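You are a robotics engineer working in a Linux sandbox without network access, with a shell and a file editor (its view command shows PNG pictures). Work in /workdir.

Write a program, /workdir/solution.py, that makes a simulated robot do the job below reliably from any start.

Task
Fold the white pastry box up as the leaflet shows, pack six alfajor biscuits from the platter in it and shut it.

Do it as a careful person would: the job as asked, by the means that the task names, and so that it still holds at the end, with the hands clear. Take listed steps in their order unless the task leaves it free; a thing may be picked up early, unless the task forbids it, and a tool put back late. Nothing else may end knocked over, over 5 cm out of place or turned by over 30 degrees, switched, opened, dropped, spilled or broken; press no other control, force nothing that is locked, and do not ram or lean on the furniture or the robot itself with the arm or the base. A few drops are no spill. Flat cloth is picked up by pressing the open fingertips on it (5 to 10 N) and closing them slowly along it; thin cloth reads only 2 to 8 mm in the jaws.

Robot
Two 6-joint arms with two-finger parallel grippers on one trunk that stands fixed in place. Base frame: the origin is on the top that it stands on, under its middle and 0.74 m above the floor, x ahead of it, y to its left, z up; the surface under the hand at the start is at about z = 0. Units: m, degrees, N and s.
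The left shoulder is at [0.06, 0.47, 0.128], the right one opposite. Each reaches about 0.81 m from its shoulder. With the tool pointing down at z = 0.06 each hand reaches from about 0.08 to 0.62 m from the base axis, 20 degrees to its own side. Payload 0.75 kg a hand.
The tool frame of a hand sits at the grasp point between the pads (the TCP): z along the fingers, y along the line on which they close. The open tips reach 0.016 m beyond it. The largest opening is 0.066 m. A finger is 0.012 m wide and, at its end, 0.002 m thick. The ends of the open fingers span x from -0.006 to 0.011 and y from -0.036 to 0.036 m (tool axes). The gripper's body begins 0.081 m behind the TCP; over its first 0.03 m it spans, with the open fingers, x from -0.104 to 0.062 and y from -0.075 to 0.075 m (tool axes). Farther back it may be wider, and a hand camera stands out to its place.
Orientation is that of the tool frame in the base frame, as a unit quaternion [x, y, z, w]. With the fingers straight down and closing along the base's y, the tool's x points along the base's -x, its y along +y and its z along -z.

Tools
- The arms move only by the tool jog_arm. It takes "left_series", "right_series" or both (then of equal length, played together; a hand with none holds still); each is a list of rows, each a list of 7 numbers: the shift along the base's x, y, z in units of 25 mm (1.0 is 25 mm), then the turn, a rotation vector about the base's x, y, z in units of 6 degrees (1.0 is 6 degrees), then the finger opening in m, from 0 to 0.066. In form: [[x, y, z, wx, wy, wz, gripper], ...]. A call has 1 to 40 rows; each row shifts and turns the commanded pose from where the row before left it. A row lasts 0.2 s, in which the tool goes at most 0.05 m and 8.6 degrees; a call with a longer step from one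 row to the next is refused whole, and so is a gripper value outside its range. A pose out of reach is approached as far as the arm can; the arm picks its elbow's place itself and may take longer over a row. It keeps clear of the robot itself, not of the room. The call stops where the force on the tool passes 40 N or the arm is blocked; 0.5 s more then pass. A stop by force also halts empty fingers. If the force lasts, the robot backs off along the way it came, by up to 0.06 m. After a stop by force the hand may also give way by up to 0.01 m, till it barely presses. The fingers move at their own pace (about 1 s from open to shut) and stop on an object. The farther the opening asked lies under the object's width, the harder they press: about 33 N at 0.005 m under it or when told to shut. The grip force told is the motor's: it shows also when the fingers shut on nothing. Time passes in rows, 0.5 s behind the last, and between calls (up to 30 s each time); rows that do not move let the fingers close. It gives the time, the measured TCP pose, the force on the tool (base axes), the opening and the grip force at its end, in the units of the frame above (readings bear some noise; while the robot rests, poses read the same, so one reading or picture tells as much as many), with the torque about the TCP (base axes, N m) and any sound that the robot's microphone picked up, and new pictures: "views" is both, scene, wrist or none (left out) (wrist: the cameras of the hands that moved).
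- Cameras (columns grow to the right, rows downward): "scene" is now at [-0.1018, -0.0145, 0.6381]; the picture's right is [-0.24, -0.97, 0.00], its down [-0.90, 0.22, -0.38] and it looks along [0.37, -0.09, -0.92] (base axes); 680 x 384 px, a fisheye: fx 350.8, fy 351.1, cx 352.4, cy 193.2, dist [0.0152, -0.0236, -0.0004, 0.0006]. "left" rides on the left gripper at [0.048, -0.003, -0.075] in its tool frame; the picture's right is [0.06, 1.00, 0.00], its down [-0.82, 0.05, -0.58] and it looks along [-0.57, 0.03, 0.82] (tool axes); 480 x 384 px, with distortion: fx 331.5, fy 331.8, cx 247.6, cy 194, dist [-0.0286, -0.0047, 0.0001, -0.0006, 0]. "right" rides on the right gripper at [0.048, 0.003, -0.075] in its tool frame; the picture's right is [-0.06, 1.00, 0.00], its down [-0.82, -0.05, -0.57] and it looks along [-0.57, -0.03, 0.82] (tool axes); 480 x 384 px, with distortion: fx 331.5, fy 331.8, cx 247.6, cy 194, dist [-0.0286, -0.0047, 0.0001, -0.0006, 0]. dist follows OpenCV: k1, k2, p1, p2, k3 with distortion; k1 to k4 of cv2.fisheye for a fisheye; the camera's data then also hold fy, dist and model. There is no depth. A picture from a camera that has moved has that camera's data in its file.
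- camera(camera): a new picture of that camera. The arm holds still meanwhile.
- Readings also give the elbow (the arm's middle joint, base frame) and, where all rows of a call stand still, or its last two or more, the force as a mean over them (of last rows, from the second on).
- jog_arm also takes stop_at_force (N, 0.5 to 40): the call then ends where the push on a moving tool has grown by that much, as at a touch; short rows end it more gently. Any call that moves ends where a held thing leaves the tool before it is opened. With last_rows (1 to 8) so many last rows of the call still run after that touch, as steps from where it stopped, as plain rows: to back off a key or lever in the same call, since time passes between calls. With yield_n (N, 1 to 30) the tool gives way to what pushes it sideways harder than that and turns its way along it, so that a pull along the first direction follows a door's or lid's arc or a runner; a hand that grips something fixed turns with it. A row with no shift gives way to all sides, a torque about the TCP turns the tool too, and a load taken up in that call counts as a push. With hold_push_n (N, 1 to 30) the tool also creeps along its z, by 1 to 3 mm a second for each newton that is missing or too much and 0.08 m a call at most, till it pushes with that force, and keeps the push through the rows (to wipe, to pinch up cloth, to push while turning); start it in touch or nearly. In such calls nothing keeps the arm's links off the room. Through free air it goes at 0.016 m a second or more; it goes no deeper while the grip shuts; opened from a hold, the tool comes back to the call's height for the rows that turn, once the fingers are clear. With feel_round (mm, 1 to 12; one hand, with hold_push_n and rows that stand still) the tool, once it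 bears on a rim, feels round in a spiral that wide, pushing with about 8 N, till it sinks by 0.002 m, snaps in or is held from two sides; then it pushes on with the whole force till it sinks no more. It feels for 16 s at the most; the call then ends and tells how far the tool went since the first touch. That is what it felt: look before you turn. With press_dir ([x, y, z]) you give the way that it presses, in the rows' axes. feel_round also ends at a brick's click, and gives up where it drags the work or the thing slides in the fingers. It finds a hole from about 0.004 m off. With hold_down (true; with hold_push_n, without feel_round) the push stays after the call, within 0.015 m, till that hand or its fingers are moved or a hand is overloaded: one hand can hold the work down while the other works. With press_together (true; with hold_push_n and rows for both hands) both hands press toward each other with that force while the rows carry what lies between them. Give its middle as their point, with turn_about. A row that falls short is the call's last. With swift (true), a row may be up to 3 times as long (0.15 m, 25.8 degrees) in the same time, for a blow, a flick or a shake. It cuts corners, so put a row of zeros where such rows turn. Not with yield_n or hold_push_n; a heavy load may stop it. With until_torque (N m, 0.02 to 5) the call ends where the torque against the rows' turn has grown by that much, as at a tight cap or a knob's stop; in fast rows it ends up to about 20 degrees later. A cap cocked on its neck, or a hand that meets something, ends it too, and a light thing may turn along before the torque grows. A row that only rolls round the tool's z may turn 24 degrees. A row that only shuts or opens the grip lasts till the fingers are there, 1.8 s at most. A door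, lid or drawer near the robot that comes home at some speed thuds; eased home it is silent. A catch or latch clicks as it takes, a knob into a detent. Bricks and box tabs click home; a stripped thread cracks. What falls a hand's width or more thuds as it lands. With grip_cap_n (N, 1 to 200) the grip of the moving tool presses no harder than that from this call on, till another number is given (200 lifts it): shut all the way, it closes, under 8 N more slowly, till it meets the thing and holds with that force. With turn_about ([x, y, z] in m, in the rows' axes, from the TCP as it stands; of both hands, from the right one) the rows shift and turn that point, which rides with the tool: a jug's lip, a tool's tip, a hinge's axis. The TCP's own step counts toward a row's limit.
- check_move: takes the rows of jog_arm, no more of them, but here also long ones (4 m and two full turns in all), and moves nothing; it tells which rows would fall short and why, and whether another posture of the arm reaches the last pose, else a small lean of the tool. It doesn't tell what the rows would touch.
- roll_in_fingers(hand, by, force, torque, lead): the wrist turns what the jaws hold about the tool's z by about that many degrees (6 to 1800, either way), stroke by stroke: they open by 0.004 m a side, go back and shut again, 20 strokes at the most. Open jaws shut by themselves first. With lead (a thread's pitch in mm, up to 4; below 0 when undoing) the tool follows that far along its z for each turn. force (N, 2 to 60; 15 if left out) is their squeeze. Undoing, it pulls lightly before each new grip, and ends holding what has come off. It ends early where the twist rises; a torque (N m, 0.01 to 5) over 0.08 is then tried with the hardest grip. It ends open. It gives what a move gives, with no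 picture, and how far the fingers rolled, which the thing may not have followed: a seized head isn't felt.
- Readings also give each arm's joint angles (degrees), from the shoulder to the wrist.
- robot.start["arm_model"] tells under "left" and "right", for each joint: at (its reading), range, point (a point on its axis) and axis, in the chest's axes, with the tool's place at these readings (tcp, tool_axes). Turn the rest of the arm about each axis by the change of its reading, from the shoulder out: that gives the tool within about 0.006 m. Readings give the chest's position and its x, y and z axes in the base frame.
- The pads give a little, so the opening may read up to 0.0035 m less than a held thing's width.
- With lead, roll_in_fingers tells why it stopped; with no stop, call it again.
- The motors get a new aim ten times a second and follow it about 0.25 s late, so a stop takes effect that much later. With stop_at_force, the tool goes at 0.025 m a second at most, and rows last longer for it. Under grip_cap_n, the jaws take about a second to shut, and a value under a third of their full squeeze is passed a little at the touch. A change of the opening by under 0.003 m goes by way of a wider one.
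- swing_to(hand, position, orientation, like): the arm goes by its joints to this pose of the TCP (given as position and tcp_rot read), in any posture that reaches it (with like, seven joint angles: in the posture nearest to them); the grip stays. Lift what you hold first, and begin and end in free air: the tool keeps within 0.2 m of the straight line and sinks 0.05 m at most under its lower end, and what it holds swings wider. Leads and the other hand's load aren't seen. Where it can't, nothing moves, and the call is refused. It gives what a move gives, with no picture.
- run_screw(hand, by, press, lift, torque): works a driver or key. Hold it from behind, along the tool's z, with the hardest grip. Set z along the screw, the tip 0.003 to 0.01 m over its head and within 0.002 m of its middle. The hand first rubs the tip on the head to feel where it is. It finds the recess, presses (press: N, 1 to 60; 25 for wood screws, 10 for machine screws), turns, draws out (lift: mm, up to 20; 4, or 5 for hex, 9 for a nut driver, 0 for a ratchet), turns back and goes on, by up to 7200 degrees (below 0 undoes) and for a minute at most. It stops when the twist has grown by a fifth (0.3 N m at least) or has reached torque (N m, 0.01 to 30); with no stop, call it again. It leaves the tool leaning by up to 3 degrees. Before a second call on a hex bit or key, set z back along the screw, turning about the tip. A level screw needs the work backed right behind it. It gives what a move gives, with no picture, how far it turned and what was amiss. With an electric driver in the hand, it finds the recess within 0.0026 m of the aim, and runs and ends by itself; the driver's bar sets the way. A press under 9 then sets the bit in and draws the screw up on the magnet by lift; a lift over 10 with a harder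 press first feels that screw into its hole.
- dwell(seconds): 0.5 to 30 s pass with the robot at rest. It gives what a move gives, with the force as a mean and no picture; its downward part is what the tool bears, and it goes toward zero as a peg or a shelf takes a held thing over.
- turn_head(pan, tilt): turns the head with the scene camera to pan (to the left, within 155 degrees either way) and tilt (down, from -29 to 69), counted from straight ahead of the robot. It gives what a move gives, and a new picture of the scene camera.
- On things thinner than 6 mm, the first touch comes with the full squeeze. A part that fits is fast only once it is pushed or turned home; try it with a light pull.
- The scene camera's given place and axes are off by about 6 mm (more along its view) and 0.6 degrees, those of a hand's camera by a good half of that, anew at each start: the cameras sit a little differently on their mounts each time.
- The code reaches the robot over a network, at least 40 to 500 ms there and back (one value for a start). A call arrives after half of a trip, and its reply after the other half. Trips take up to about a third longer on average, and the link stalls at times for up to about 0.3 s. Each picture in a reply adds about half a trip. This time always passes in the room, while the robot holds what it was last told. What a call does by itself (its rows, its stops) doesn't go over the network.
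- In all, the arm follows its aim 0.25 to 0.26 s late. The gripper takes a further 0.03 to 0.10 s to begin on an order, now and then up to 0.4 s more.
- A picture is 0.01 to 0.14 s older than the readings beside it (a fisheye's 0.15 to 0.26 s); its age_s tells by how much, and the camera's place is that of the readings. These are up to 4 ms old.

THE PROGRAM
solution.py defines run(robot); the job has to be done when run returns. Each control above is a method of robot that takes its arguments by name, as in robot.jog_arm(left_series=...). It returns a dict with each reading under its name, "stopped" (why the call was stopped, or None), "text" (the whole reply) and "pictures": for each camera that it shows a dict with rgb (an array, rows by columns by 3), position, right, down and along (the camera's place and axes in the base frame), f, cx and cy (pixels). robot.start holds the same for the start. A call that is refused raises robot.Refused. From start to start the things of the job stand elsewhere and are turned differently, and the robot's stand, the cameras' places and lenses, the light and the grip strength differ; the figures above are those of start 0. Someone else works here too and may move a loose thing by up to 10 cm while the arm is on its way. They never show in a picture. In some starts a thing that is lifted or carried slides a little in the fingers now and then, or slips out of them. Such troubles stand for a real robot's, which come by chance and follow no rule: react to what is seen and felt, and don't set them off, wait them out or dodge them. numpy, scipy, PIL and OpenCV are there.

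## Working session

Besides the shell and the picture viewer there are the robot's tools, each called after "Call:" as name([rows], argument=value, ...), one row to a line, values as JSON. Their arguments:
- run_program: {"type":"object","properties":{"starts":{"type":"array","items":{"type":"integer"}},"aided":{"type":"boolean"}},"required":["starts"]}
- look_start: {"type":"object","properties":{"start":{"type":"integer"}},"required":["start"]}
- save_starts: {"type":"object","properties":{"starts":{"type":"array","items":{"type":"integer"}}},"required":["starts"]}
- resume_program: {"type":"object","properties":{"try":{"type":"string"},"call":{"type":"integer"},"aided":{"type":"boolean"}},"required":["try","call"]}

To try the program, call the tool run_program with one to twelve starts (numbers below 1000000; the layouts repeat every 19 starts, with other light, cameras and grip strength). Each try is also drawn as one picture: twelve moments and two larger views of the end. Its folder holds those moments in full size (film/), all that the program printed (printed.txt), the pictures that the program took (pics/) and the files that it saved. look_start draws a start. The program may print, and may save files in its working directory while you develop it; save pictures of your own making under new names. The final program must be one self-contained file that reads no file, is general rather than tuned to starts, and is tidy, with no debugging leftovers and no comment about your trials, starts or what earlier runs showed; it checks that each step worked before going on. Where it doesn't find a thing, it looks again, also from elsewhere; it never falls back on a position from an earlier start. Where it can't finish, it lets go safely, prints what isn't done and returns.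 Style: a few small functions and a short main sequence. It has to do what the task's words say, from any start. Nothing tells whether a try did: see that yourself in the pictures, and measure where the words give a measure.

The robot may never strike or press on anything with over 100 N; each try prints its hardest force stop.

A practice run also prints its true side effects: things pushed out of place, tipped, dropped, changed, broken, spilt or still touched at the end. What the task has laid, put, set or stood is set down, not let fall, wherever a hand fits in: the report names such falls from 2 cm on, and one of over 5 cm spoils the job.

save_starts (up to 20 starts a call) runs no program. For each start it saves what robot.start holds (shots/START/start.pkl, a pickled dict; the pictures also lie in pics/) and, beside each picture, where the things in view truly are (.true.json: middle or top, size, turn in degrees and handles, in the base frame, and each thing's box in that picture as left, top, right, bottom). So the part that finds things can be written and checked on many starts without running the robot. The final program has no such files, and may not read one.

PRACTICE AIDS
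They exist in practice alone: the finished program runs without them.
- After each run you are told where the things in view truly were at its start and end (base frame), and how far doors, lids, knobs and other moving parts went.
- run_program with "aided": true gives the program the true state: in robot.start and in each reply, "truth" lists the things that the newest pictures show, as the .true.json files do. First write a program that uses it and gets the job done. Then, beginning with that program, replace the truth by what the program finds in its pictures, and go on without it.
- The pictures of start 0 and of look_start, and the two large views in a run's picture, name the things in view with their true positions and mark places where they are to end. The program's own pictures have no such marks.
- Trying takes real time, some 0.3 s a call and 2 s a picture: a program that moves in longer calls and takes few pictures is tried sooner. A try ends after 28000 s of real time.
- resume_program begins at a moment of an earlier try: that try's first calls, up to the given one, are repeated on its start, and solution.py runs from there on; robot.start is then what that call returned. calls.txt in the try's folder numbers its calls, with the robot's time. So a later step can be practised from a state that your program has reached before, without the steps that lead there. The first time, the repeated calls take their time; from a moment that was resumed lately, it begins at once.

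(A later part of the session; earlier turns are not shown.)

View /workdir/view/s18.png

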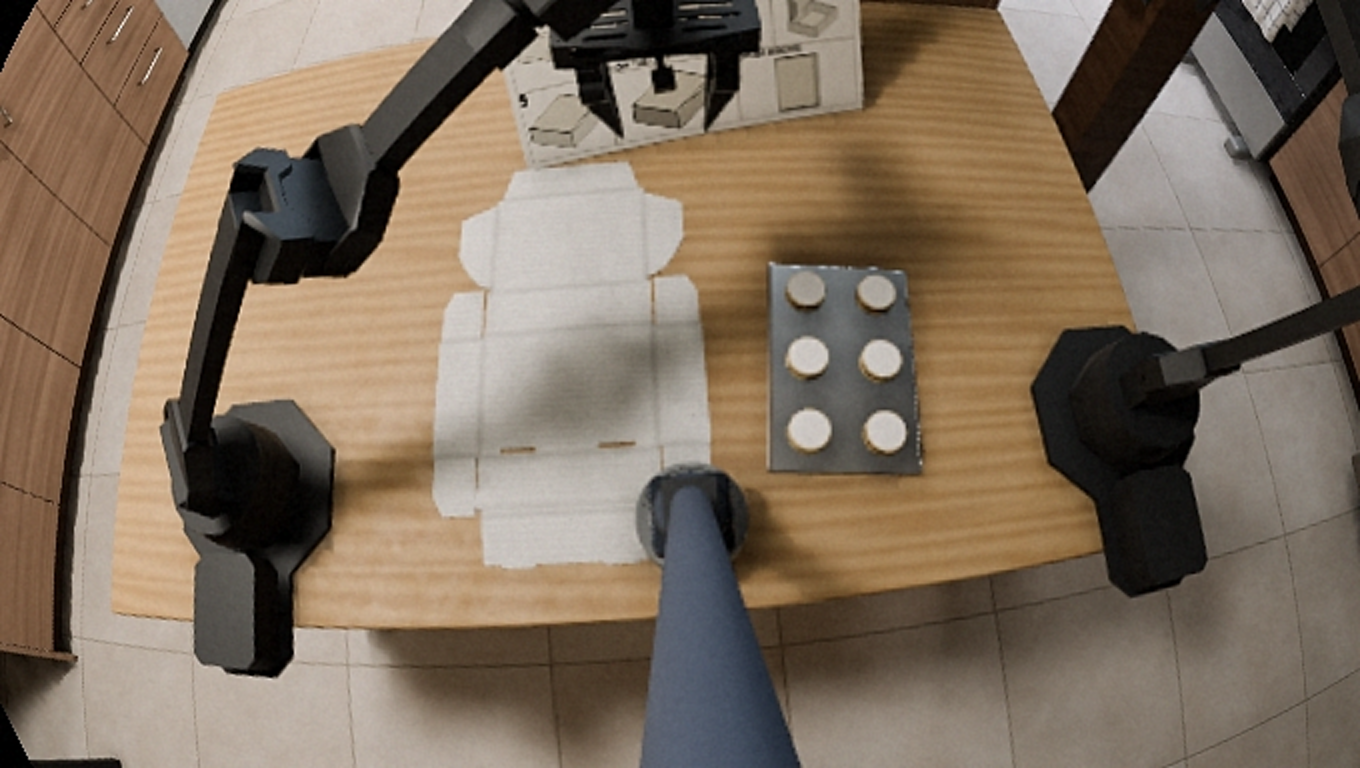

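```bash
cd /workdir; cat > dev/lib0.py <<'E'
import numpy as np, cv2, pickle, time
from scipy.spatial.transform import Rotation as Rot

def unit(v):
    v=np.asarray(v,float); return v/np.linalg.norm(v)
def frame(z,y):
    z=unit(z); y=np.asarray(y,float); y=unit(y-z*(y@z)); return np.column_stack([np.cross(y,z),y,z])
class Arm:
    def __init__(s,robot,name):
        s.r=robot; s.n=name; st=robot.start
        s.p=np.array(st[name+'_position']); s.R=Rot.from_quat(st[name+'_tcp_rot']).as_matrix(); s.g=0.066
    def rows(s,p=None,R=None,g=None,v=0.03,w=8,n=1):
        p=s.p if p is None else np.asarray(p,float); R=s.R if R is None else R; g=s.g if g is None else g
        d=p-s.p; rv=Rot.from_matrix(R@s.R.T).as_rotvec(degrees=True)
        n=max(n,int(np.ceil(np.linalg.norm(d)/v)),int(np.ceil(np.linalg.norm(rv)/w)))
        s.p,s.R,s.g=p,R,g
        return [list(map(float,[*(d/n/0.025),*(rv/n/6),g]))]*n
    def go(s,p=None,R=None,g=None,v=0.03,w=8,n=1,**k):
        r=s.r.jog_arm(**{s.n+'_series':s.rows(p,R,g,v,w,n)},**k)
        q=np.array(r[s.n+'_position']); Q=Rot.from_quat(r[s.n+'_tcp_rot']).as_matrix()
        print(s.n,'t',r['time'],'cmd',s.p.round(4),'err',((q-s.p)*1000).round(1),Rot.from_matrix(Q@s.R.T).as_rotvec(degrees=True).round(1),'F',r[s.n+'_wrist_force'],'g',r[s.n+'_grip_width'],r[s.n+'_joint angles'],r['stopped'])
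        return r
E
cat > dev/e1.py <<'E'
def run(robot):
    L,R=Arm(robot,'left'),Arm(robot,'right')
    print([k for k in dir(robot) if not k.startswith('_')])
    L.go([0.25,0.4,0.3])
    r=robot.turn_head(pan=-4,tilt=40); print(r['text']); print(r.get('truth'))
    n=unit([np.cos(np.radians(9)),np.sin(np.radians(9)),0]); side=np.array([-n[1],n[0],0])
    a=np.radians(62)
    T=frame(n*np.cos(a)+[0,0,-np.sin(a)],side)
    c=np.array([0.552,-0.037,0.133])
    for dy,dz,d in [(-0.1,0.1,0.22),(0.1,0.1,0.22),(0.13,0.10,0.12),(0.0,0.10,0.12),(-0.13,0.1,0.12),(-0.13,0.02,0.16),(0,0.02,0.16),(0.13,0.02,0.16),(0.13,-0.05,0.2),(0,-0.05,0.2),(-0.13,-0.05,0.2)]:
        r=R.go(c-n*d+side*dy+[0,0,dz],T,views='wrist')
    print(r['text']); print(r['truth'])
E
cat dev/lib0.py dev/e1.py > solution.py
```

```text
(no output)
```

Call:
run_program(starts=[18], aided=true)

```text
start 18: the program ran to its end; ended at 26 s after 13 calls; force stops 0; side effects: none; picture: runs/003_start18/film.png
truly, at the start (base frame, m): white pastry box middle [0.145, 0.112, 0.002], turned -91.0 degrees; alfajor biscuit middle [0.14, -0.201, 0.017], turned -37.0 degrees; white pastry box inside top [0.147, 0.112, 0.003], turned -91.0 degrees; alfajor biscuit middle [0.223, -0.138, 0.017], turned 13.0 degrees; alfajor biscuit middle [0.149, -0.128, 0.017], turned -87.0 degrees; alfajor biscuit middle [0.075, -0.118, 0.017], turned 173.0 degrees; alfajor biscuit middle [0.214, -0.211, 0.017], turned 63.0 degrees; alfajor biscuit middle [0.065, -0.192, 0.017], turned -137.0 degrees; white pastry box right lid wing middle [0.324, 0.005, 0.002], turned to 0.0 degrees (shut 90.0, open 0.0); white pastry box right back ear middle [0.233, -0.004, 0.002], turned to 0.0 degrees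 (shut 90.0, open 0.0); white pastry box lid middle [0.323, 0.108, 0.002], turned to -0.0 degrees (shut 90.0, open 0.0); white pastry box back wall middle [0.237, 0.11, 0.002], turned to -0.0 degrees (shut 90.0, open 0.0); white pastry box right side middle [0.142, -0.002, 0.002], turned to -0.0 degrees (shut 90.0, open 0.0); white pastry box lid flap middle [0.405, 0.106, 0.002], turned to 0.0 degrees (shut 90.0, open 0.0); pastry box leaflet middle [0.552, -0.037, 0.133], turned -81.0 degrees; platter middle [0.144, -0.165, 0.006], turned -97.0 degrees
truly, at the end (base frame, m): white pastry box middle [0.145, 0.112, 0.002], turned -91.0 degrees; alfajor biscuit middle [0.14, -0.201, 0.017], turned -37.0 degrees; white pastry box inside top [0.147, 0.112, 0.003], turned -91.0 degrees; alfajor biscuit middle [0.223, -0.138, 0.017], turned 13.0 degrees; alfajor biscuit middle [0.149, -0.128, 0.017], turned -87.0 degrees; alfajor biscuit middle [0.075, -0.118, 0.017], turned 173.0 degrees; alfajor biscuit middle [0.214, -0.211, 0.017], turned 63.0 degrees; alfajor biscuit middle [0.065, -0.192, 0.017], turned -137.0 degrees; platter middle [0.144, -0.165, 0.006], turned -97.0 degrees; white pastry box right lid wing middle [0.324, 0.005, 0.002], turned to 0.0 degrees (shut 90.0, open 0.0); white pastry box right back ear middle [0.233, -0.004, 0.002], turned to 0.0 degrees (shut 90.0, open 0.0); white pastry box right side middle [0.142, -0.002, 0.002], turned to -0.0 degrees (shut 90.0, open 0.0); pastry box leaflet middle [0.552, -0.037, 0.133], turned -81.0 degrees; white pastry box lid middle [0.323, 0.108, 0.002], turned to -0.0 degrees (shut 90.0, open 0.0); white pastry box lid flap middle [0.405, 0.106, 0.002], turned to 0.0 degrees (shut 90.0, open 0.0);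 white pastry box back wall middle [0.237, 0.11, 0.002], turned to -0.0 degrees (shut 90.0, open 0.0)
truly, parts that move: white pastry box right lid wing turns from 90 (shut) to 0 (open) degrees: 0 at the start, 0 to 0 on the way, 0 at the end; white pastry box right back ear turns from 90 (shut) to 0 (open) degrees: 0 at the start, 0 to 0 on the way, 0 at the end; white pastry box lid turns from 90 (shut) to 0 (open) degrees: -0 at the start, -0 to -0 on the way, -0 at the end; white pastry box back wall turns from 90 (shut) to 0 (open) degrees: -0 at the start, -0 to -0 on the way, -0 at the end; white pastry box right side turns from 90 (shut) to 0 (open) degrees: -0 at the start, -0 to -0 on the way, -0 at the end; white pastry box lid flap turns from 90 (shut) to 0 (open) degrees: 0 at the start, 0 to 0 on the way, 0 at the end; white pastry box left back ear turns from 90 (shut) to 0 (open) degrees: 0 at the start, 0 to 0 on the way, 0 at the end; white pastry box left side turns from 90 (shut) to 0 (open) degrees: -0 at the start, -0 to -0 on the way, -0 at the end
tre': [0.14, -0.201, 0.017], 'size': [0.041, 0.041, 0.018], 'yaw': -37.0, 'tilt': 0, 'foot_top_z': [0.008, 0.026]}, {'name': 'white pastry box inside', 'top': [0.147, 0.112, 0.003], 'size': [0.151, 0.096], 'yaw': -91.0}, {'name': 'alfajor biscuit', 'centre': [0.223, -0.138, 0.017], 'size': [0.041, 0.041, 0.018], 'yaw': 13.0, 'tilt': 0, 'foot_top_z': [0.008, 0.026]}, {'name': 'alfajor biscuit', 'centre': [0.149, -0.128, 0.017], 'size': [0.041, 0.041, 0.018], 'yaw': -87.0, 'tilt': 0, 'foot_top_z': [0.008, 0.026]}, {'name': 'alfajor biscuit', 'centre': [0.075, -0.118, 0.017], 'size': [0.041, 0.041, 0.018], 'yaw': 173.0, 'tilt': 0, 'foot_top_z': [0.008, 0.026]}, {'name': 'alfajor biscuit', 'centre': [0.214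, -0.211, 0.017], 'size': [0.041, 0.041, 0.018], 'yaw': 63.0, 'tilt': 0, 'foot_top_z': [0.008, 0.026]}, {'name': 'alfajor biscuit', 'centre': [0.065, -0.192, 0.017], 'size': [0.041, 0.041, 0.018], 'yaw': -137.0, 'tilt': 0, 'foot_top_z': [0.008, 0.026]}, {'name': 'platter', 'centre': [0.144, -0.165, 0.006], 'size': [0.15, 0.225, 0.011], 'yaw': -97.0, 'tilt': 0, 'foot_top_z': [0.0, 0.011]}, {'name': 'white pastry box right lid wing', 'centre': [0.324, 0.005, 0.002], 'handles': [[0.335, -0.011, 0.002]], 'moves': 'turns', 'axis': [-1.0, 0.03, 0.0], 'pivot': [0.321, 0.023, 0.002], 'now': 0.0, 'shut_open': [90.0, 0.0]}, {'name': 'white pastry box right back ear', 'centre': [0.233, -0.004, 0.002], 'handles': [[0.255, 0.0, 0.002]], 'moves': 'turns', 'axis': [-0.03, -1.0, 0.0], 'pivot': [0.205, -0.004, 0.002], 'now': 0.0, 'shut_open': [90.0, 0.0]}, {'name': 'white pastry box right side', 'centre': [0.142, -0.002, 0.002], 'moves': 'turns', 'axis': [-1.0, 0.03, 0.0], 'pivot': [0.143, 0.023, 0.002], 'now': -0.0, 'shut_open': [90.0, 0.0]}, {'name': 'pastry box leaflet', 'centre': [0.552, -0.037, 0.133], 'size': [0.42, 0.193, 0.265], 'yaw': -81.0, 'tilt': 0, 'foot_top_z': [0.0, 0.265]}, {'name': 'white pastry box lid', 'centre': [0.323, 0.108, 0.002], 'moves': 'turns', 'axis': [-0.03, -1.0, 0.0], 'pivot': [0.262, 0.109, 0.002], 'now': -0.0, 'shut_open': [90.0, 0.0]}, {'name': 'white pastry box lid flap', 'centre': [0.405, 0.106, 0.002], 'handles': [[0.418, 0.105, 0.002]], 'moves': 'turns', 'axis': [-0.03, -1.0, 0.0], 'pivot': [0.384, 0.106, 0.002], 'now': 0.0, 'shut_open': [90.0, 0.0]}, {'name': 'white pastry box back wall', 'centre': [0.237, 0.11, 0.002], 'moves': 'turns', 'axis': [-0.03, -1.0, 0.0], 'pivot': [0.212, 0.111, 0.002], 'now': -0.0, 'shut_open': [90.0, 0.0]}]
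```

```bash
cd /workdir; ls -R runs/003_start18 | head -60; cut -c1-260 runs/003_start18/printed.txt; cat runs/003_start18/calls.txt | cut -c1-200; python3 - <<'E'
import cv2,glob,numpy as np
f=sorted(glob.glob('runs/003_start18/pics/*right.png'))
ims=[cv2.imread(x)[::-1,::-1] for x in f][-11:]
ims.append(ims[0]*0)
cv2.imwrite('view/a.png',np.vstack([np.hstack(ims[i:i+3]) for i in (0,3,6,9)]))
E
```

```text
runs/003_start18:
calls.txt
film
film.png
pics
printed.txt
solution.py

runs/003_start18/film:
00_0s.png
01_5s.png
02_5s.png
03_10s.png
04_10s.png
05_15s.png
06_15s.png
07_21s.png
08_21s.png
09_26s.png
10_26s.png
11_26s.png

runs/003_start18/pics:
000_left.json
000_left.png
000_right.json
000_right.png
000_scene.json
000_scene.png
002_scene.json
002_scene.png
003_right.json
003_right.png
004_right.json
004_right.png
006_right.json
006_right.png
007_right.json
007_right.png
008_right.json
008_right.png
010_right.json
010_right.png
011_right.json
011_right.png
012_right.json
012_right.png
014_right.json
014_right.png
015_right.json
015_right.png
016_right.json
016_right.png
['Refused', 'start']
left t 3.6 cmd [0.25 0.4  0.3 ] err [ 3.5 -0.2  8.8] [-0.9  0.  -0.1] F [5.1, -3.1, 4.1] g 0.0659 [19.8, -26.5, 0.0, 99.9, 0.1, 106.9, 19.6] None
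time: 5.1
left_position: [0.2533, 0.4016, 0.3086]
left_tcp_rot: [0.0, 1.0, 0.0, -0.004]
left_wrist_force: [4.1, -3.0, 3.4]
left_wrist_torque: [-0.01, -0.24, 0.02]
left_grip_width: 0.0659
left_grip_force: 0.0
left_joint angles: [19.3, -26.5, 0.0, 100.0, 0.2, 107.0, 19.3]
left_elbow: [-0.0158, 0.4969, 0.423]
right_position: [0.3389, -0.4619, 0.3486]
right_tcp_rot: [-0.001, 1.0, 0.001, -0.003]
right_wrist_force: [1.2, -0.1, 0.6]
right_wrist_torque: [0.06, 0.17, 0.02]
right_grip_width: 0.0659
right_grip_force: 0.0
right_joint angles: [1.6, -10.7, 0.0, 78.3, 0.1, 112.7, 1.5]
right_elbow: [0.0631, -0.4701, 0.434]
chest position: [0.0, 0.0001, 0.128]
chest axes: [[1.0, 0.0, 0.0], [0.0, 1.0, 0.0], [0.0, 0.0, 1.0]]
head pan, tilt: [-3.9, 40.1]
[{'name': 'white pastry box', 'centre': [0.145, 0.112, 0.002], 'size': [0.178, 0.133, 0.003], 'yaw': -91.0, 'tilt': 0, 'foot_top_z': [0.0, 0.003]}, {'name': 'alfajor biscuit', 'centre': [0.14, -0.201, 0.017], 'size': [0.041, 0.041, 0.018], 'yaw': -37.0, 'tilt'
right t 8.1 cmd [ 0.3504 -0.1702  0.233 ] err [-4.1 -4.8 -0.6] [-0.5  0.1 -0. ] F [-3.2, -5.5, -0.5] g 0.0659 [55.4, -3.2, 0.0, 97.3, -21.7, 67.7, 51.4] None
right t 10.4 cmd [0.3191 0.0274 0.233 ] err [-1.6 -2.5 -3.2] [-0.5 -0.  -0. ] F [-4.6, -14.7, -5.7] g 0.0659 [71.1, 33.6, 0.0, 44.6, -24.7, 88.4, 59.7] None
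right t 11.6 cmd [0.4131 0.0726 0.233 ] err [-63.5 -29.5  -3.8] [-0.8 -0.   0.3] F [-4.1, -8.7, -2.5] g 0.0659 [68.5, 48.8, 0.0, 16.6, -24.4, 99.2, 51.7] None
right t 13.6 cmd [ 0.4335 -0.0558  0.233 ] err [-61.5 -25.4 -17.5] [-2.   0.7 -0.2] F [6.6, 12.1, 3.1] g 0.0659 [59.8, 16.1, 0.0, 75.1, -22.8, 73.6, 53.9] None
right t 15.4 cmd [ 0.4538 -0.1842  0.233 ] err [-62.6 -26.8 -11.1] [-1.5  0.7 -0. ] F [6.9, 7.4, 3.9] g 0.0659 [45.9, -2.2, 0.0, 98.0, -18.7, 64.0, 41.8] None
right t 16.8 cmd [ 0.4143 -0.1904  0.153 ] err [-62.1 -30.7  -8.9] [-1.4  0.8 -0.2] F [7.3, 7.0, 0.3] g 0.0659 [49.8, -4.8, 0.0, 116.3, -23.7, 50.8, 52.9] None
right t 18.7 cmd [ 0.394 -0.062  0.153] err [-63.2 -33.5  -3.4] [-0.5 -0.1 -0. ] F [-3.4, -9.0, -2.1] g 0.0659 [63.8, 10.9, 0.0, 95.7, -26.6, 59.6, 65.4] None
right t 20.5 cmd [0.3736 0.0664 0.153 ] err [-61.9 -33.9  -3.5] [-0.7 -0.4 -0.1] F [-3.9, -13.3, -2.9] g 0.0659 [72.2, 33.6, 0.0, 60.1, -26.3, 75.0, 67.4] None
right t 21.9 cmd [0.3341 0.0601 0.083 ] err [-61.3 -33.9 -11.8] [-1.7  0.  -0.3] F [1.8, 8.0, -0.3] g 0.0659 [76.1, 34.0, 0.0, 74.5, -29.0, 64.7, 78.0] None
right t 23.8 cmd [ 0.3545 -0.0683  0.083 ] err [-64.5 -31.4 -12.6] [-2.   0.3 -0.1] F [3.9, 9.4, -3.4] g 0.0659 [69.1, 14.2, 0.0, 107.2, -32.3, 50.5, 78.9] None
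right t 25.6 cmd [ 0.3748 -0.1967  0.083 ] err [-63.8 -32.4  -8.1] [-1.4  0.3 -0. ] F [4.7, 7.4, -2.3] g 0.0659 [55.4, -3.7, 0.0, 130.4, -33.3, 39.4, 69.5] None
time: 25.6
left_position: [0.2517, 0.4027, 0.3085]
left_tcp_rot: [-0.001, 1.0, 0.0, -0.005]
left_wrist_force: [2.2, -1.9, 1.3]
left_wrist_torque: [0.0, -0.06, 0.05]
left_grip_width: 0.0659
left_grip_force: 0.0
left_joint angles: [19.1, -26.8, 0.0, 100.2, 0.2, 107.2, 19.2]
left_elbow: [-0.0181, 0.4971, 0.4229]
right_position: [0.311, -0.2291, 0.0749]
right_tcp_rot: [-0.079, 0.968, 0.007, 0.238]
right_wrist_force: [4.7, 7.4, -2.3]
right_wrist_torque: [-0.19, 0.0, -0.04]
right_grip_width: 0.0659
right_grip_force: 0.1
right_joint angles: [55.4, -3.7, 0.0, 130.4, -33.3, 39.4, 69.5]
right_elbow: [0.0829, -0.437, 0.4308]
right joints allow a turn about the tool's z of: [100.0, -240.0]
chest position: [0.0, 0.0001, 0.128]
chest axes: [[1.0, 0.0, 0.0], [0.0, 1.0, 0.0], [0.0, 0.0, 1.0]]
head pan, tilt: [-3.9, 40.0]
[{'name': 'white pastry box', 'centre': [0.145, 0.112, 0.002], 'size': [0.178, 0.133, 0.003], 'yaw': -91.0, 'tilt': 0, 'foot_top_z': [0.0, 0.003]}, {'name': 'alfajor biscuit', 'centre': [0.14, -0.201, 0.017], 'size': [0.041, 0.041, 0.018], 'yaw': -37.0, 'tilt'
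1 3.6 s jog_arm
2 5.1 s turn_head
3 8.1 s jog_arm
4 10.4 s jog_arm
5 11.6 s jog_arm
6 13.6 s jog_arm
7 15.4 s jog_arm
8 16.8 s jog_arm
9 18.7 s jog_arm
10 20.5 s jog_arm
11 21.9 s jog_arm
12 23.8 s jog_arm
13 25.6 s jog_arm
```

View /workdir/view/a.png

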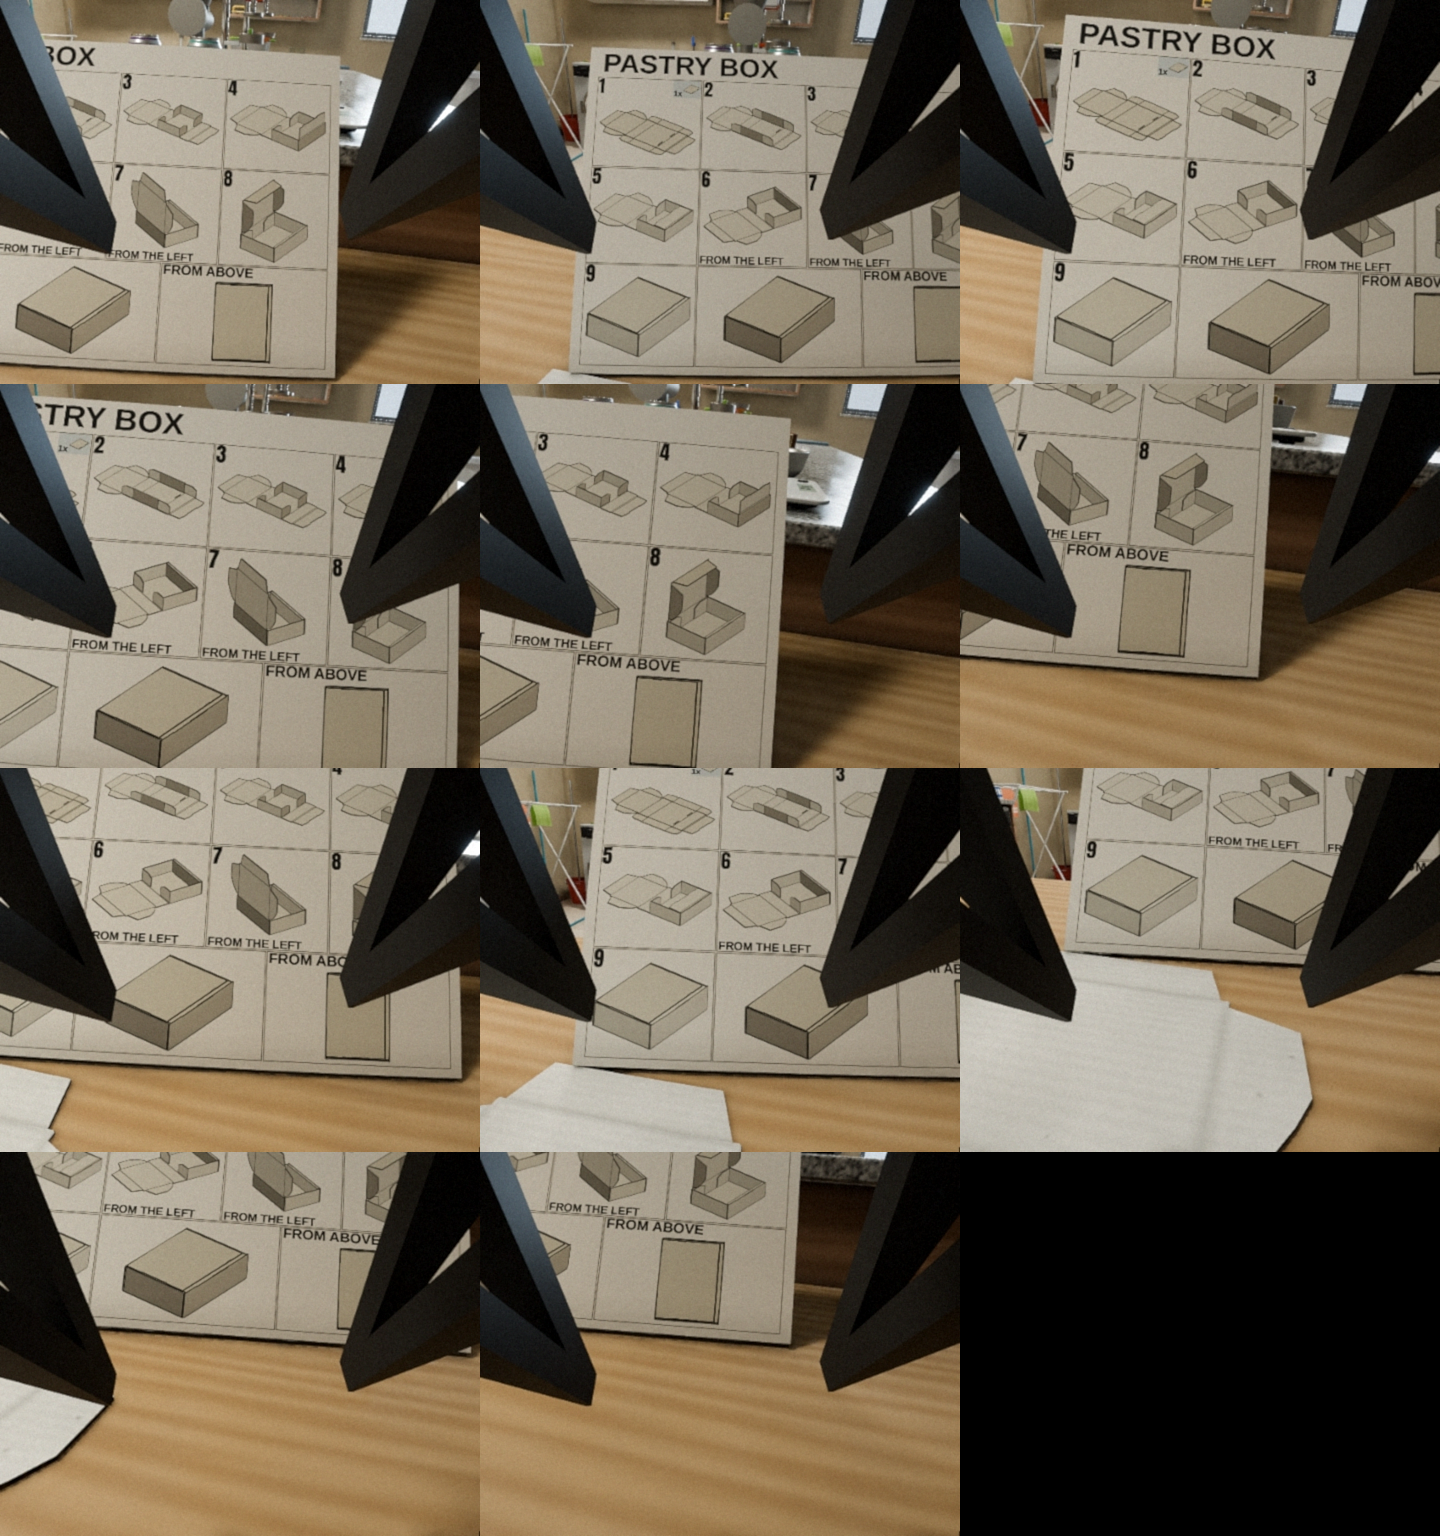

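```bash
cd /workdir; cat > dev/e1.py <<'E'
def run(robot):
    L,R=Arm(robot,'left'),Arm(robot,'right')
    L.go([0.25,0.4,0.3])
    n=unit([np.cos(np.radians(9)),np.sin(np.radians(9)),0]); side=np.array([-n[1],n[0],0])
    a=np.radians(50)
    T=frame(n*np.cos(a)+[0,0,-np.sin(a)],side)
    base=np.array([0.552,-0.037,0.0])-n*0.0965
    up=n*np.sin(np.radians(27))+np.array([0,0,np.cos(np.radians(27))])
    along=T@np.array([-0.57,0,0.82])
    for A,pts in ((R,[(-0.15,0.22),(-0.05,0.22),(-0.05,0.135),(-0.15,0.135),(-0.12,0.06)]),(L,[(0.15,0.22),(0.05,0.22),(0.05,0.135),(0.15,0.135),(0.12,0.06)])):
        for u,v in pts:
            cam=base+side*u+up*v-along*0.15
            p=cam-T@np.array([0.048,0,-0.075])
            if (u,v)==pts[0]: A.go(p-n*0.08,T)
            r=A.go(p,T,views='wrist')
        A.go(p-n*0.08+[0,0,0.1]); A.go([0.3,0.4 if A is L else -0.4,0.3])
E
cat dev/lib0.py dev/e1.py > solution.py
```

```text
(no output)
```

Call:
run_program(starts=[18])

```text
start 18: the program ran to its end; ended at 34 s after 17 calls; force stops 0; side effects: none; picture: runs/004_start18/film.png
truly, at the start (base frame, m): white pastry box middle [0.145, 0.112, 0.002], turned -91.0 degrees; alfajor biscuit middle [0.14, -0.201, 0.017], turned -37.0 degrees; white pastry box inside top [0.147, 0.112, 0.003], turned -91.0 degrees; alfajor biscuit middle [0.223, -0.138, 0.017], turned 13.0 degrees; alfajor biscuit middle [0.149, -0.128, 0.017], turned -87.0 degrees; alfajor biscuit middle [0.075, -0.118, 0.017], turned 173.0 degrees; alfajor biscuit middle [0.214, -0.211, 0.017], turned 63.0 degrees; alfajor biscuit middle [0.065, -0.192, 0.017], turned -137.0 degrees; white pastry box right lid wing middle [0.324, 0.005, 0.002], turned to 0.0 degrees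 (shut 90.0, open 0.0); white pastry box right back ear middle [0.233, -0.004, 0.002], turned to 0.0 degrees (shut 90.0, open 0.0); white pastry box lid middle [0.323, 0.108, 0.002], turned to -0.0 degrees (shut 90.0, open 0.0); white pastry box back wall middle [0.237, 0.11, 0.002], turned to -0.0 degrees (shut 90.0, open 0.0); white pastry box right side middle [0.142, -0.002, 0.002], turned to -0.0 degrees (shut 90.0, open 0.0); white pastry box lid flap middle [0.405, 0.106, 0.002], turned to 0.0 degrees (shut 90.0, open 0.0); pastry box leaflet middle [0.552, -0.037, 0.133], turned -81.0 degrees; platter middle [0.144, -0.165, 0.006], turned -97.0 degrees
truly, at the end (base frame, m): white pastry box middle [0.145, 0.112, 0.002], turned -91.0 degrees; alfajor biscuit middle [0.14, -0.201, 0.017], turned -37.0 degrees; white pastry box inside top [0.147, 0.112, 0.003], turned -91.0 degrees; alfajor biscuit middle [0.223, -0.138, 0.017], turned 13.0 degrees; alfajor biscuit middle [0.149, -0.128, 0.017], turned -87.0 degrees; alfajor biscuit middle [0.075, -0.118, 0.017], turned 173.0 degrees; alfajor biscuit middle [0.214, -0.211, 0.017], turned 63.0 degrees; alfajor biscuit middle [0.065, -0.192, 0.017], turned -137.0 degrees; white pastry box left back ear middle [0.239, 0.224, 0.002], turned to 0.0 degrees (shut 90.0, open 0.0); white pastry box left lid wing middle [0.329, 0.211, 0.002], turned to 0.0 degrees (shut 90.0, open 0.0); white pastry box left side middle [0.148, 0.226, 0.002], turned to -0.0 degrees (shut 90.0, open 0.0); platter middle [0.144, -0.165, 0.006], turned -97.0 degrees; white pastry box left front ear middle [0.055, 0.229, 0.002], turned to -0.0 degrees (shut 90.0, open 0.0); white pastry box lid middle [0.323, 0.108, 0.002], turned to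 -0.0 degrees (shut 90.0, open 0.0); white pastry box back wall middle [0.237, 0.11, 0.002], turned to -0.0 degrees (shut 90.0, open 0.0); white pastry box lid flap middle [0.405, 0.106, 0.002], turned to 0.0 degrees (shut 90.0, open 0.0)
truly, parts that move: white pastry box right lid wing turns from 90 (shut) to 0 (open) degrees: 0 at the start, 0 to 0 on the way, 0 at the end; white pastry box right back ear turns from 90 (shut) to 0 (open) degrees: 0 at the start, 0 to 0 on the way, 0 at the end; white pastry box lid turns from 90 (shut) to 0 (open) degrees: -0 at the start, -0 to -0 on the way, -0 at the end; white pastry box back wall turns from 90 (shut) to 0 (open) degrees: -0 at the start, -0 to -0 on the way, -0 at the end; white pastry box right side turns from 90 (shut) to 0 (open) degrees: -0 at the start, -0 to -0 on the way, -0 at the end; white pastry box lid flap turns from 90 (shut) to 0 (open) degrees: 0 at the start, 0 to 0 on the way, 0 at the end; white pastry box left back ear turns from 90 (shut) to 0 (open) degrees: 0 at the start, 0 to 0 on the way, 0 at the end; white pastry box left side turns from 90 (shut) to 0 (open) degrees: -0 at the start, -0 to -0 on the way, -0 at the end
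.6] None
right t 6.5 cmd [ 0.4409 -0.2065  0.2087] err [-3.6 -2.7  3.2] [-0.   0.  -0.6] F [0.3, 0.8, 4.9] g 0.0659 [44.0, -0.9, 0.0, 103.2, -30.4, 47.6, 50.4] None
right t 7.8 cmd [ 0.52   -0.1939  0.2087] err [-5.1 -0.3 -3. ] [-0.4  0.1 -0.1] F [-8.4, -6.1, -2.0] g 0.0659 [38.1, 12.1, 0.0, 87.5, -25.6, 47.4, 40.9] None
right t 9.4 cmd [ 0.5043 -0.0952  0.2087] err [-2.9 -3.6 -3.9] [-0.5  0.2 -0.3] F [-8.4, -9.1, -3.7] g 0.0659 [48.2, 23.4, 0.0, 70.6, -29.2, 57.2, 49.0] None
right t 10.8 cmd [ 0.4662 -0.1012  0.133 ] err [ -2.5  -1.8 -21.3] [-2.1  1.4 -0.6] F [7.8, 9.7, -0.9] g 0.0659 [51.6, 23.3, 0.0, 88.6, -38.0, 46.0, 64.1] None
right t 12.5 cmd [ 0.4818 -0.2     0.133 ] err [ -3.8   0.9 -15.7] [-1.6  1.2 -0.4] F [8.3, 8.4, -1.8] g 0.0659 [41.0, 12.3, 0.0, 104.4, -36.9, 35.7, 57.0] None
right t 13.9 cmd [ 0.4435 -0.1757  0.0661] err [-1.1 -1.7  3.3] [-0.1 -0.6 -0.6] F [0.4, 0.9, 3.5] g 0.0659 [47.2, 14.9, 0.0, 112.4, -53.7, 30.4, 80.9] None
right t 15.7 cmd [ 0.3645 -0.1882  0.1661] err [  1.3   1.2 -10.4] [-1.3  0.3 -0.2] F [5.5, 7.3, -1.8] g 0.0659 [56.1, -2.4, 0.0, 116.2, -41.8, 46.0, 71.2] None
right t 18.2 cmd [ 0.3 -0.4  0.3] err [ 0.5  2.6 -7.1] [-0.7  0.6  0.2] F [2.2, 1.3, -4.7] g 0.0659 [25.3, -44.1, 0.0, 122.0, -11.8, 64.5, 17.3] None
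left t 21.4 cmd [0.394  0.0898 0.2087] err [-1.9  8.2  3.9] [-0.   0.4 -0.7] F [-5.5, 9.0, -2.3] g 0.0659 [62.2, 16.7, 0.0, 79.4, -38.9, 72.9, 78.5] None
left t 22.7 cmd [0.473  0.1024 0.2087] err [-3.1  4.5  4.5] [ 0.1  0.2 -0.9] F [-7.2, 8.9, -3.3] g 0.0659 [53.4, 23.7, 0.0, 68.7, -36.7, 70.3, 68.8] None
left t 24.4 cmd [0.4887 0.0036 0.2087] err [-1.9 14.1  6.2] [-0.6 -0.4 -0.9] F [-4.5, 7.8, -0.4] g 0.0659 [57.5, 52.9, 0.0, 16.4, -35.8, 90.7, 58.8] None
left t 25.9 cmd [ 0.4506 -0.0024  0.133 ] err [ -2.3  14.2 -16.6] [ 1.7  1.2 -0.8] F [9.8, -17.2, 0.6] g 0.0659 [61.2, 43.8, 0.0, 52.3, -38.5, 73.8, 76.5] None
left t 27.5 cmd [0.4349 0.0963 0.133 ] err [-4.2 10.6 -6.7] [ 1.   1.  -0.9] F [6.9, -9.8, -0.6] g 0.0659 [57.3, 23.1, 0.0, 86.2, -41.9, 60.4, 83.0] None
left t 29.0 cmd [0.406  0.0614 0.0661] err [-2.8 15.9 10.6] [-0.6 -0.1 -0.7] F [0.8, 1.1, 2.1] g 0.0659 [62.2, 28.4, 0.0, 88.2, -45.9, 57.4, 94.4] None
left t 30.8 cmd [0.327  0.0489 0.1661] err [ -3.   17.1 -10.4] [ 1.5  0.4 -0.9] F [1.3, 0.6, -4.3] g 0.0659 [72.1, 20.1, 0.0, 85.5, -41.6, 73.1, 91.8] None
left t 34.1 cmd [0.3 0.4 0.3] err [-2.3 12.9  5.4] [-0.2  0.4 -1. ] F [1.6, -3.4, 2.2] g 0.0659 [33.6, -42.3, 0.0, 118.9, -26.0, 73.4, 42.3] None
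```

```bash
cd /workdir; python3 - <<'E'
import cv2,glob,numpy as np
f=sorted(glob.glob('runs/004_start18/pics/*right.png'))[1:]
g=sorted(glob.glob('runs/004_start18/pics/*left.png'))[1:]
ims=[cv2.resize(cv2.imread(x)[::-1,::-1][40:330,60:420],None,fx=1.6,fy=1.6,interpolation=cv2.INTER_CUBIC) for x in [g[0],g[1],f[1],f[0],g[3],g[2],f[2],f[3],g[4]]]
cv2.imwrite('view/a.png',np.vstack([np.hstack(ims[i:i+3]) for i in (0,3,6)]))
E
```

```text
(no output)
```

View /workdir/view/a.png

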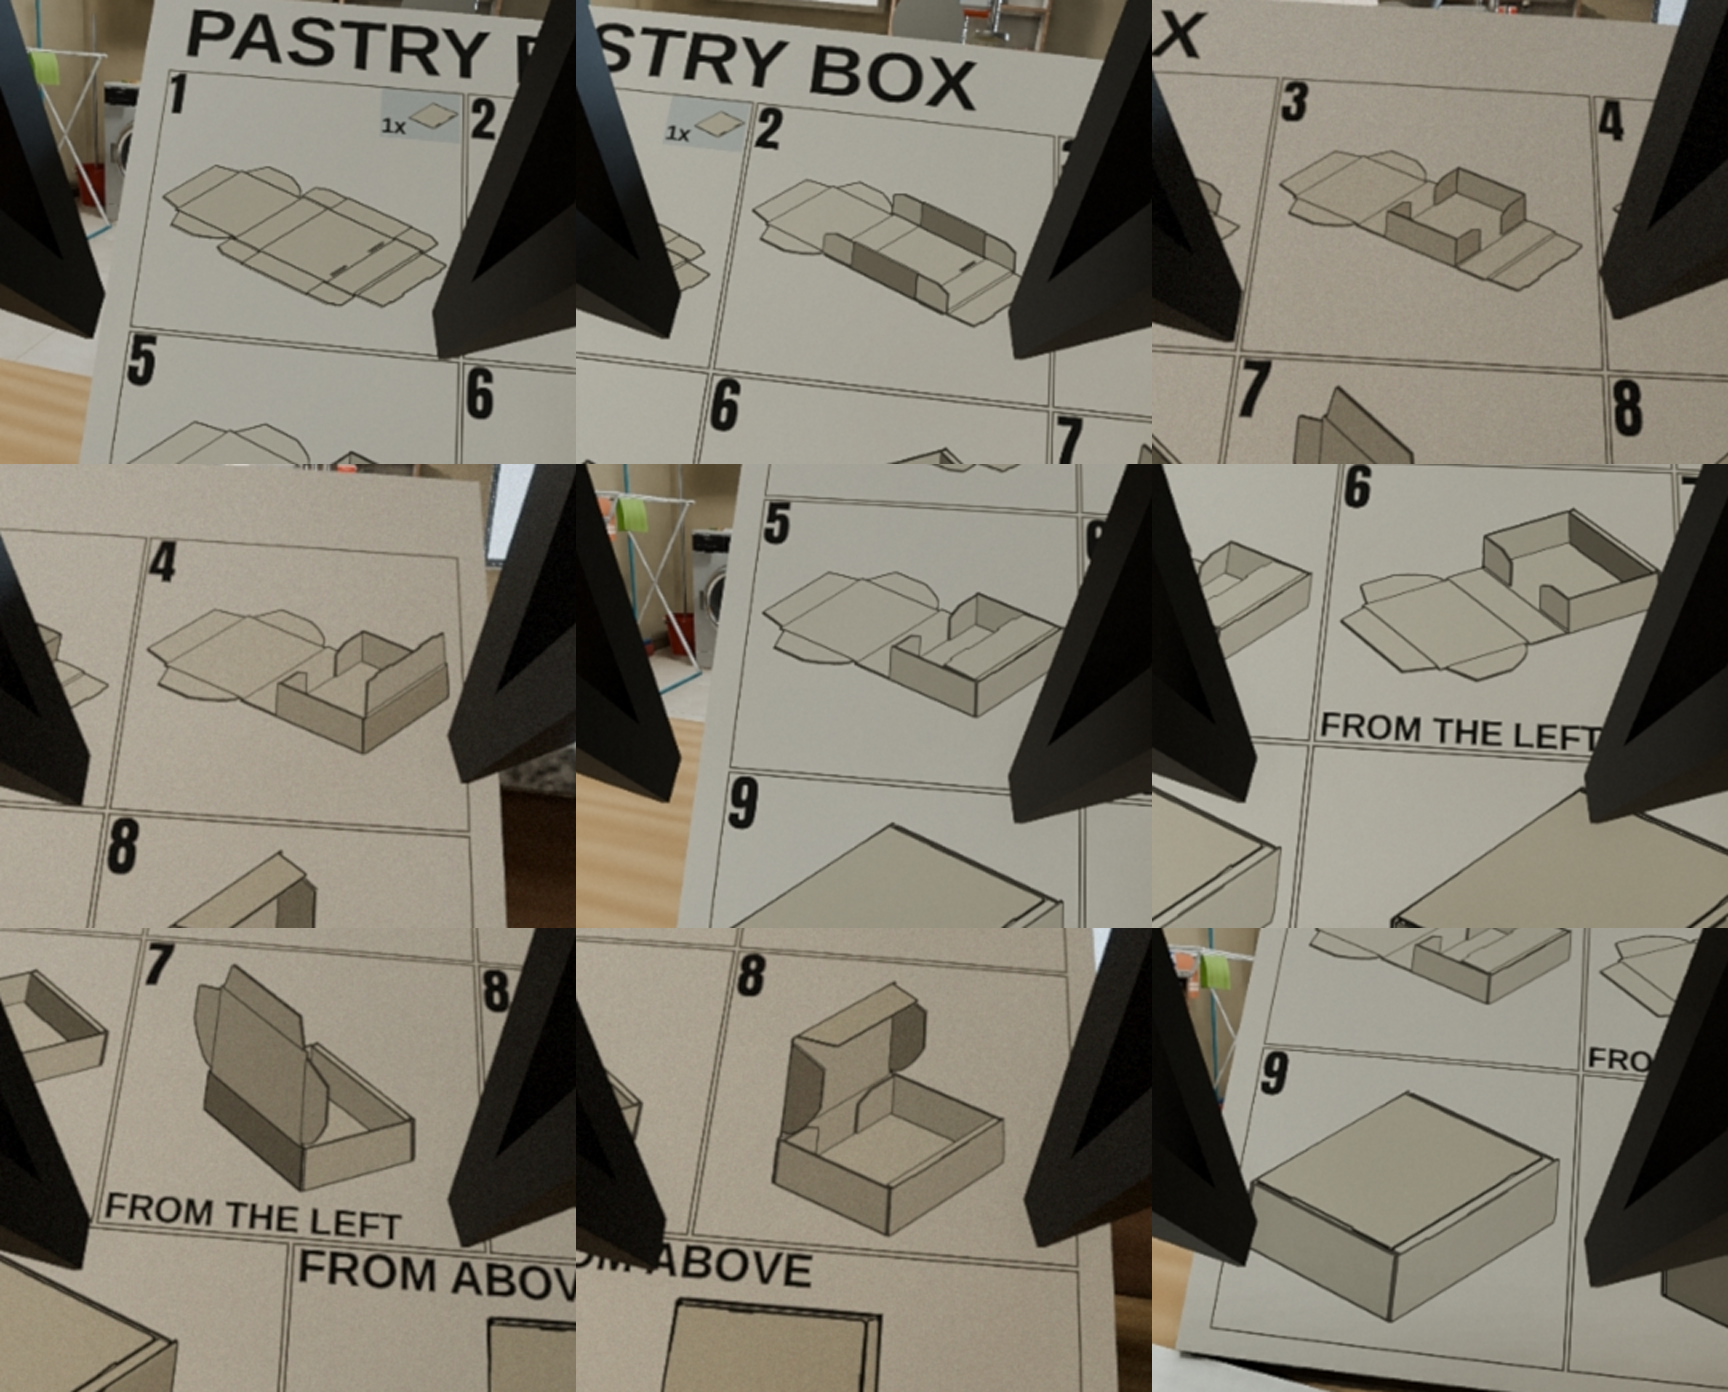

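```bash
cd /workdir; cat > dev/geo.py <<'E'
import numpy as np, cv2, pickle, json
def project(cam,P):
    P=np.asarray(P,float); d=P-np.asarray(cam['position'])
    x,y,z=d@np.asarray(cam['right']),d@np.asarray(cam['down']),d@np.asarray(cam['along'])
    k=cam['dist']
    if cam['model']=='fisheye':
        r=np.hypot(x,y)+1e-12; t=np.arctan2(r,z); s=t*(1+k[0]*t**2+k[1]*t**4+k[2]*t**6+k[3]*t**8)/r
        a,b=x*s,y*s
    else:
        x=x/z;y=y/z; r2=x*x+y*y; s=1+k[0]*r2+k[1]*r2**2+k[4]*r2**3
        a=x*s+2*k[2]*x*y+k[3]*(r2+2*x*x); b=y*s+k[2]*(r2+2*y*y)+2*k[3]*x*y
    return np.stack([cam['f']*a+cam['cx'],cam['fy']*b+cam['cy']],-1)
def truth(s):
    T={}
    for c in ('scene','left','right'):
        for x in json.load(open(f'shots/{s}/pics/000_{c}.true.json'))['things']: T[x['name']]=x
    return T
E
python3 - <<'E'
import sys; sys.path.insert(0,'dev')
from geo import *
loc={}
ims=[]
for s in range(19):
    T=truth(s); b=T['white pastry box']; c=np.array(b['centre']); a=np.radians(b['yaw'])
    R=np.array([[np.cos(a),-np.sin(a),0],[np.sin(a),np.cos(a),0],[0,0,1]])
    for n,x in T.items():
        if 'pivot' in x:
            loc.setdefault(n,[]).append(np.r_[(np.array(x['centre'])-c)@R,(np.array(x['pivot'])-c)@R,np.array(x['axis'])@R,((np.array(x['handles'][0])-c)@R if 'handles' in x else [0,0,0])])
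    d=pickle.load(open(f'shots/{s}/start.pkl','rb')); cam=d['pictures']['scene']
    X,Y=np.meshgrid(np.arange(-.18,.18,.0005),np.arange(.32,-.22,-.0005))
    P=np.stack([X,Y,0*X+0.001],-1)@R.T+c
    uv=project(cam,P).astype(np.float32)
    ims.append(cv2.remap(cam['rgb'],uv[...,0],uv[...,1],cv2.INTER_CUBIC))
np.set_printoptions(suppress=True,linewidth=200)
for n,v in loc.items(): print(n[17:].ljust(18),len(v),(np.mean(v,0)*1000).round(1))
ref=(ims[1][...,2].astype(np.float32)-ims[1][...,0]*0.6)
acc=[]
for s in (1,5,6,11,12,15,10,17):
    g=ims[s][...,2].astype(np.float32)-ims[s][...,0]*0.6
    W=np.eye(2,3,dtype=np.float32)
    m=np.zeros(g.shape,np.uint8); m[50:-50,50:-50]=1
    _,W=cv2.findTransformECC(cv2.GaussianBlur(ref,(0,0),8),cv2.GaussianBlur(g,(0,0),8),W,cv2.MOTION_EUCLIDEAN,(3,100,1e-6),m,5)
    _,W=cv2.findTransformECC(ref,g,W,cv2.MOTION_AFFINE,(3,100,1e-6),m,5)
    acc.append(cv2.warpAffine(ims[s],W,g.shape[::-1],flags=cv2.INTER_LINEAR|cv2.WARP_INVERSE_MAP))
cv2.imwrite('view/a.png',np.median(acc,0)[...,::-1])
E
```

```text
right front ear    7 [  114.3   -92.3     0.    115.    -63.2     0.  -1000.     -0.8     0.    109.9  -115.1     0. ]
wall top           10 [   0.1 -119.9    0.    -0.  -116.5    0.  -999.8   -0.6    0.     0.     0.     0. ]
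inner wall         13 [   -0.1  -147.9     0.     -0.1  -123.4     0.  -1000.1     0.3     0.     -0.1  -164.6     0. ]
front wall         10 [   0.1  -91.7    0.     0.1  -66.4    0.  -999.8   -0.6    0.     0.     0.     0. ]
right side         8 [  114.2    -0.2     0.     88.9     0.      0.     -1.5 -1000.9     0.      0.      0.      0. ]
left front ear     12 [ -114.    -92.5     0.   -114.6   -63.3     0.  -1001.     -1.      0.   -103.9  -115.1     0. ]
right back ear     5 [ 114.2   91.     0.   114.9   63.     0.  1000.9   -4.7    0.   110.1  112.5    0. ]
lid flap           6 [   0.8  260.3    0.     0.9  239.3    0.  1000.6   -5.2    0.     1.1  273.5    0. ]
left lid wing      6 [-102.6  181.6    0.   -84.2  179.     0.     3.7 1000.1    0.  -117.8  193.6    0. ]
lid                6 [   0.6  178.4    0.     0.3  116.7    0.  1000.6   -5.2    0.     0.     0.     0. ]
right lid wing     5 [  103.6   180.9     0.     85.    177.9     0.     -5.5 -1000.      0.    119.    192.7     0. ]
left back ear      9 [-113.8   91.4    0.  -114.8   63.4    0.  1000.1   -2.6    0.  -103.8  113.1    0. ]
back wall          10 [   0.1   92.     0.    -0.    66.9    0.  1000.    -3.8    0.     0.     0.     0. ]
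left side          13 [-114.2   -0.     0.   -89.1   -0.     0.    -0.9 1000.2    0.     0.     0.     0. ]Traceback (most recent call last):
  File "<stdin>", line 24, in <module>
cv2.error: OpenCV(4.12.0) /io/opencv/modules/video/src/ecc.cpp:393: error: (-210:Unsupported format or combination of formats) Images must have 8uC1 or 32fC1 type in function 'findTransformECC'
```

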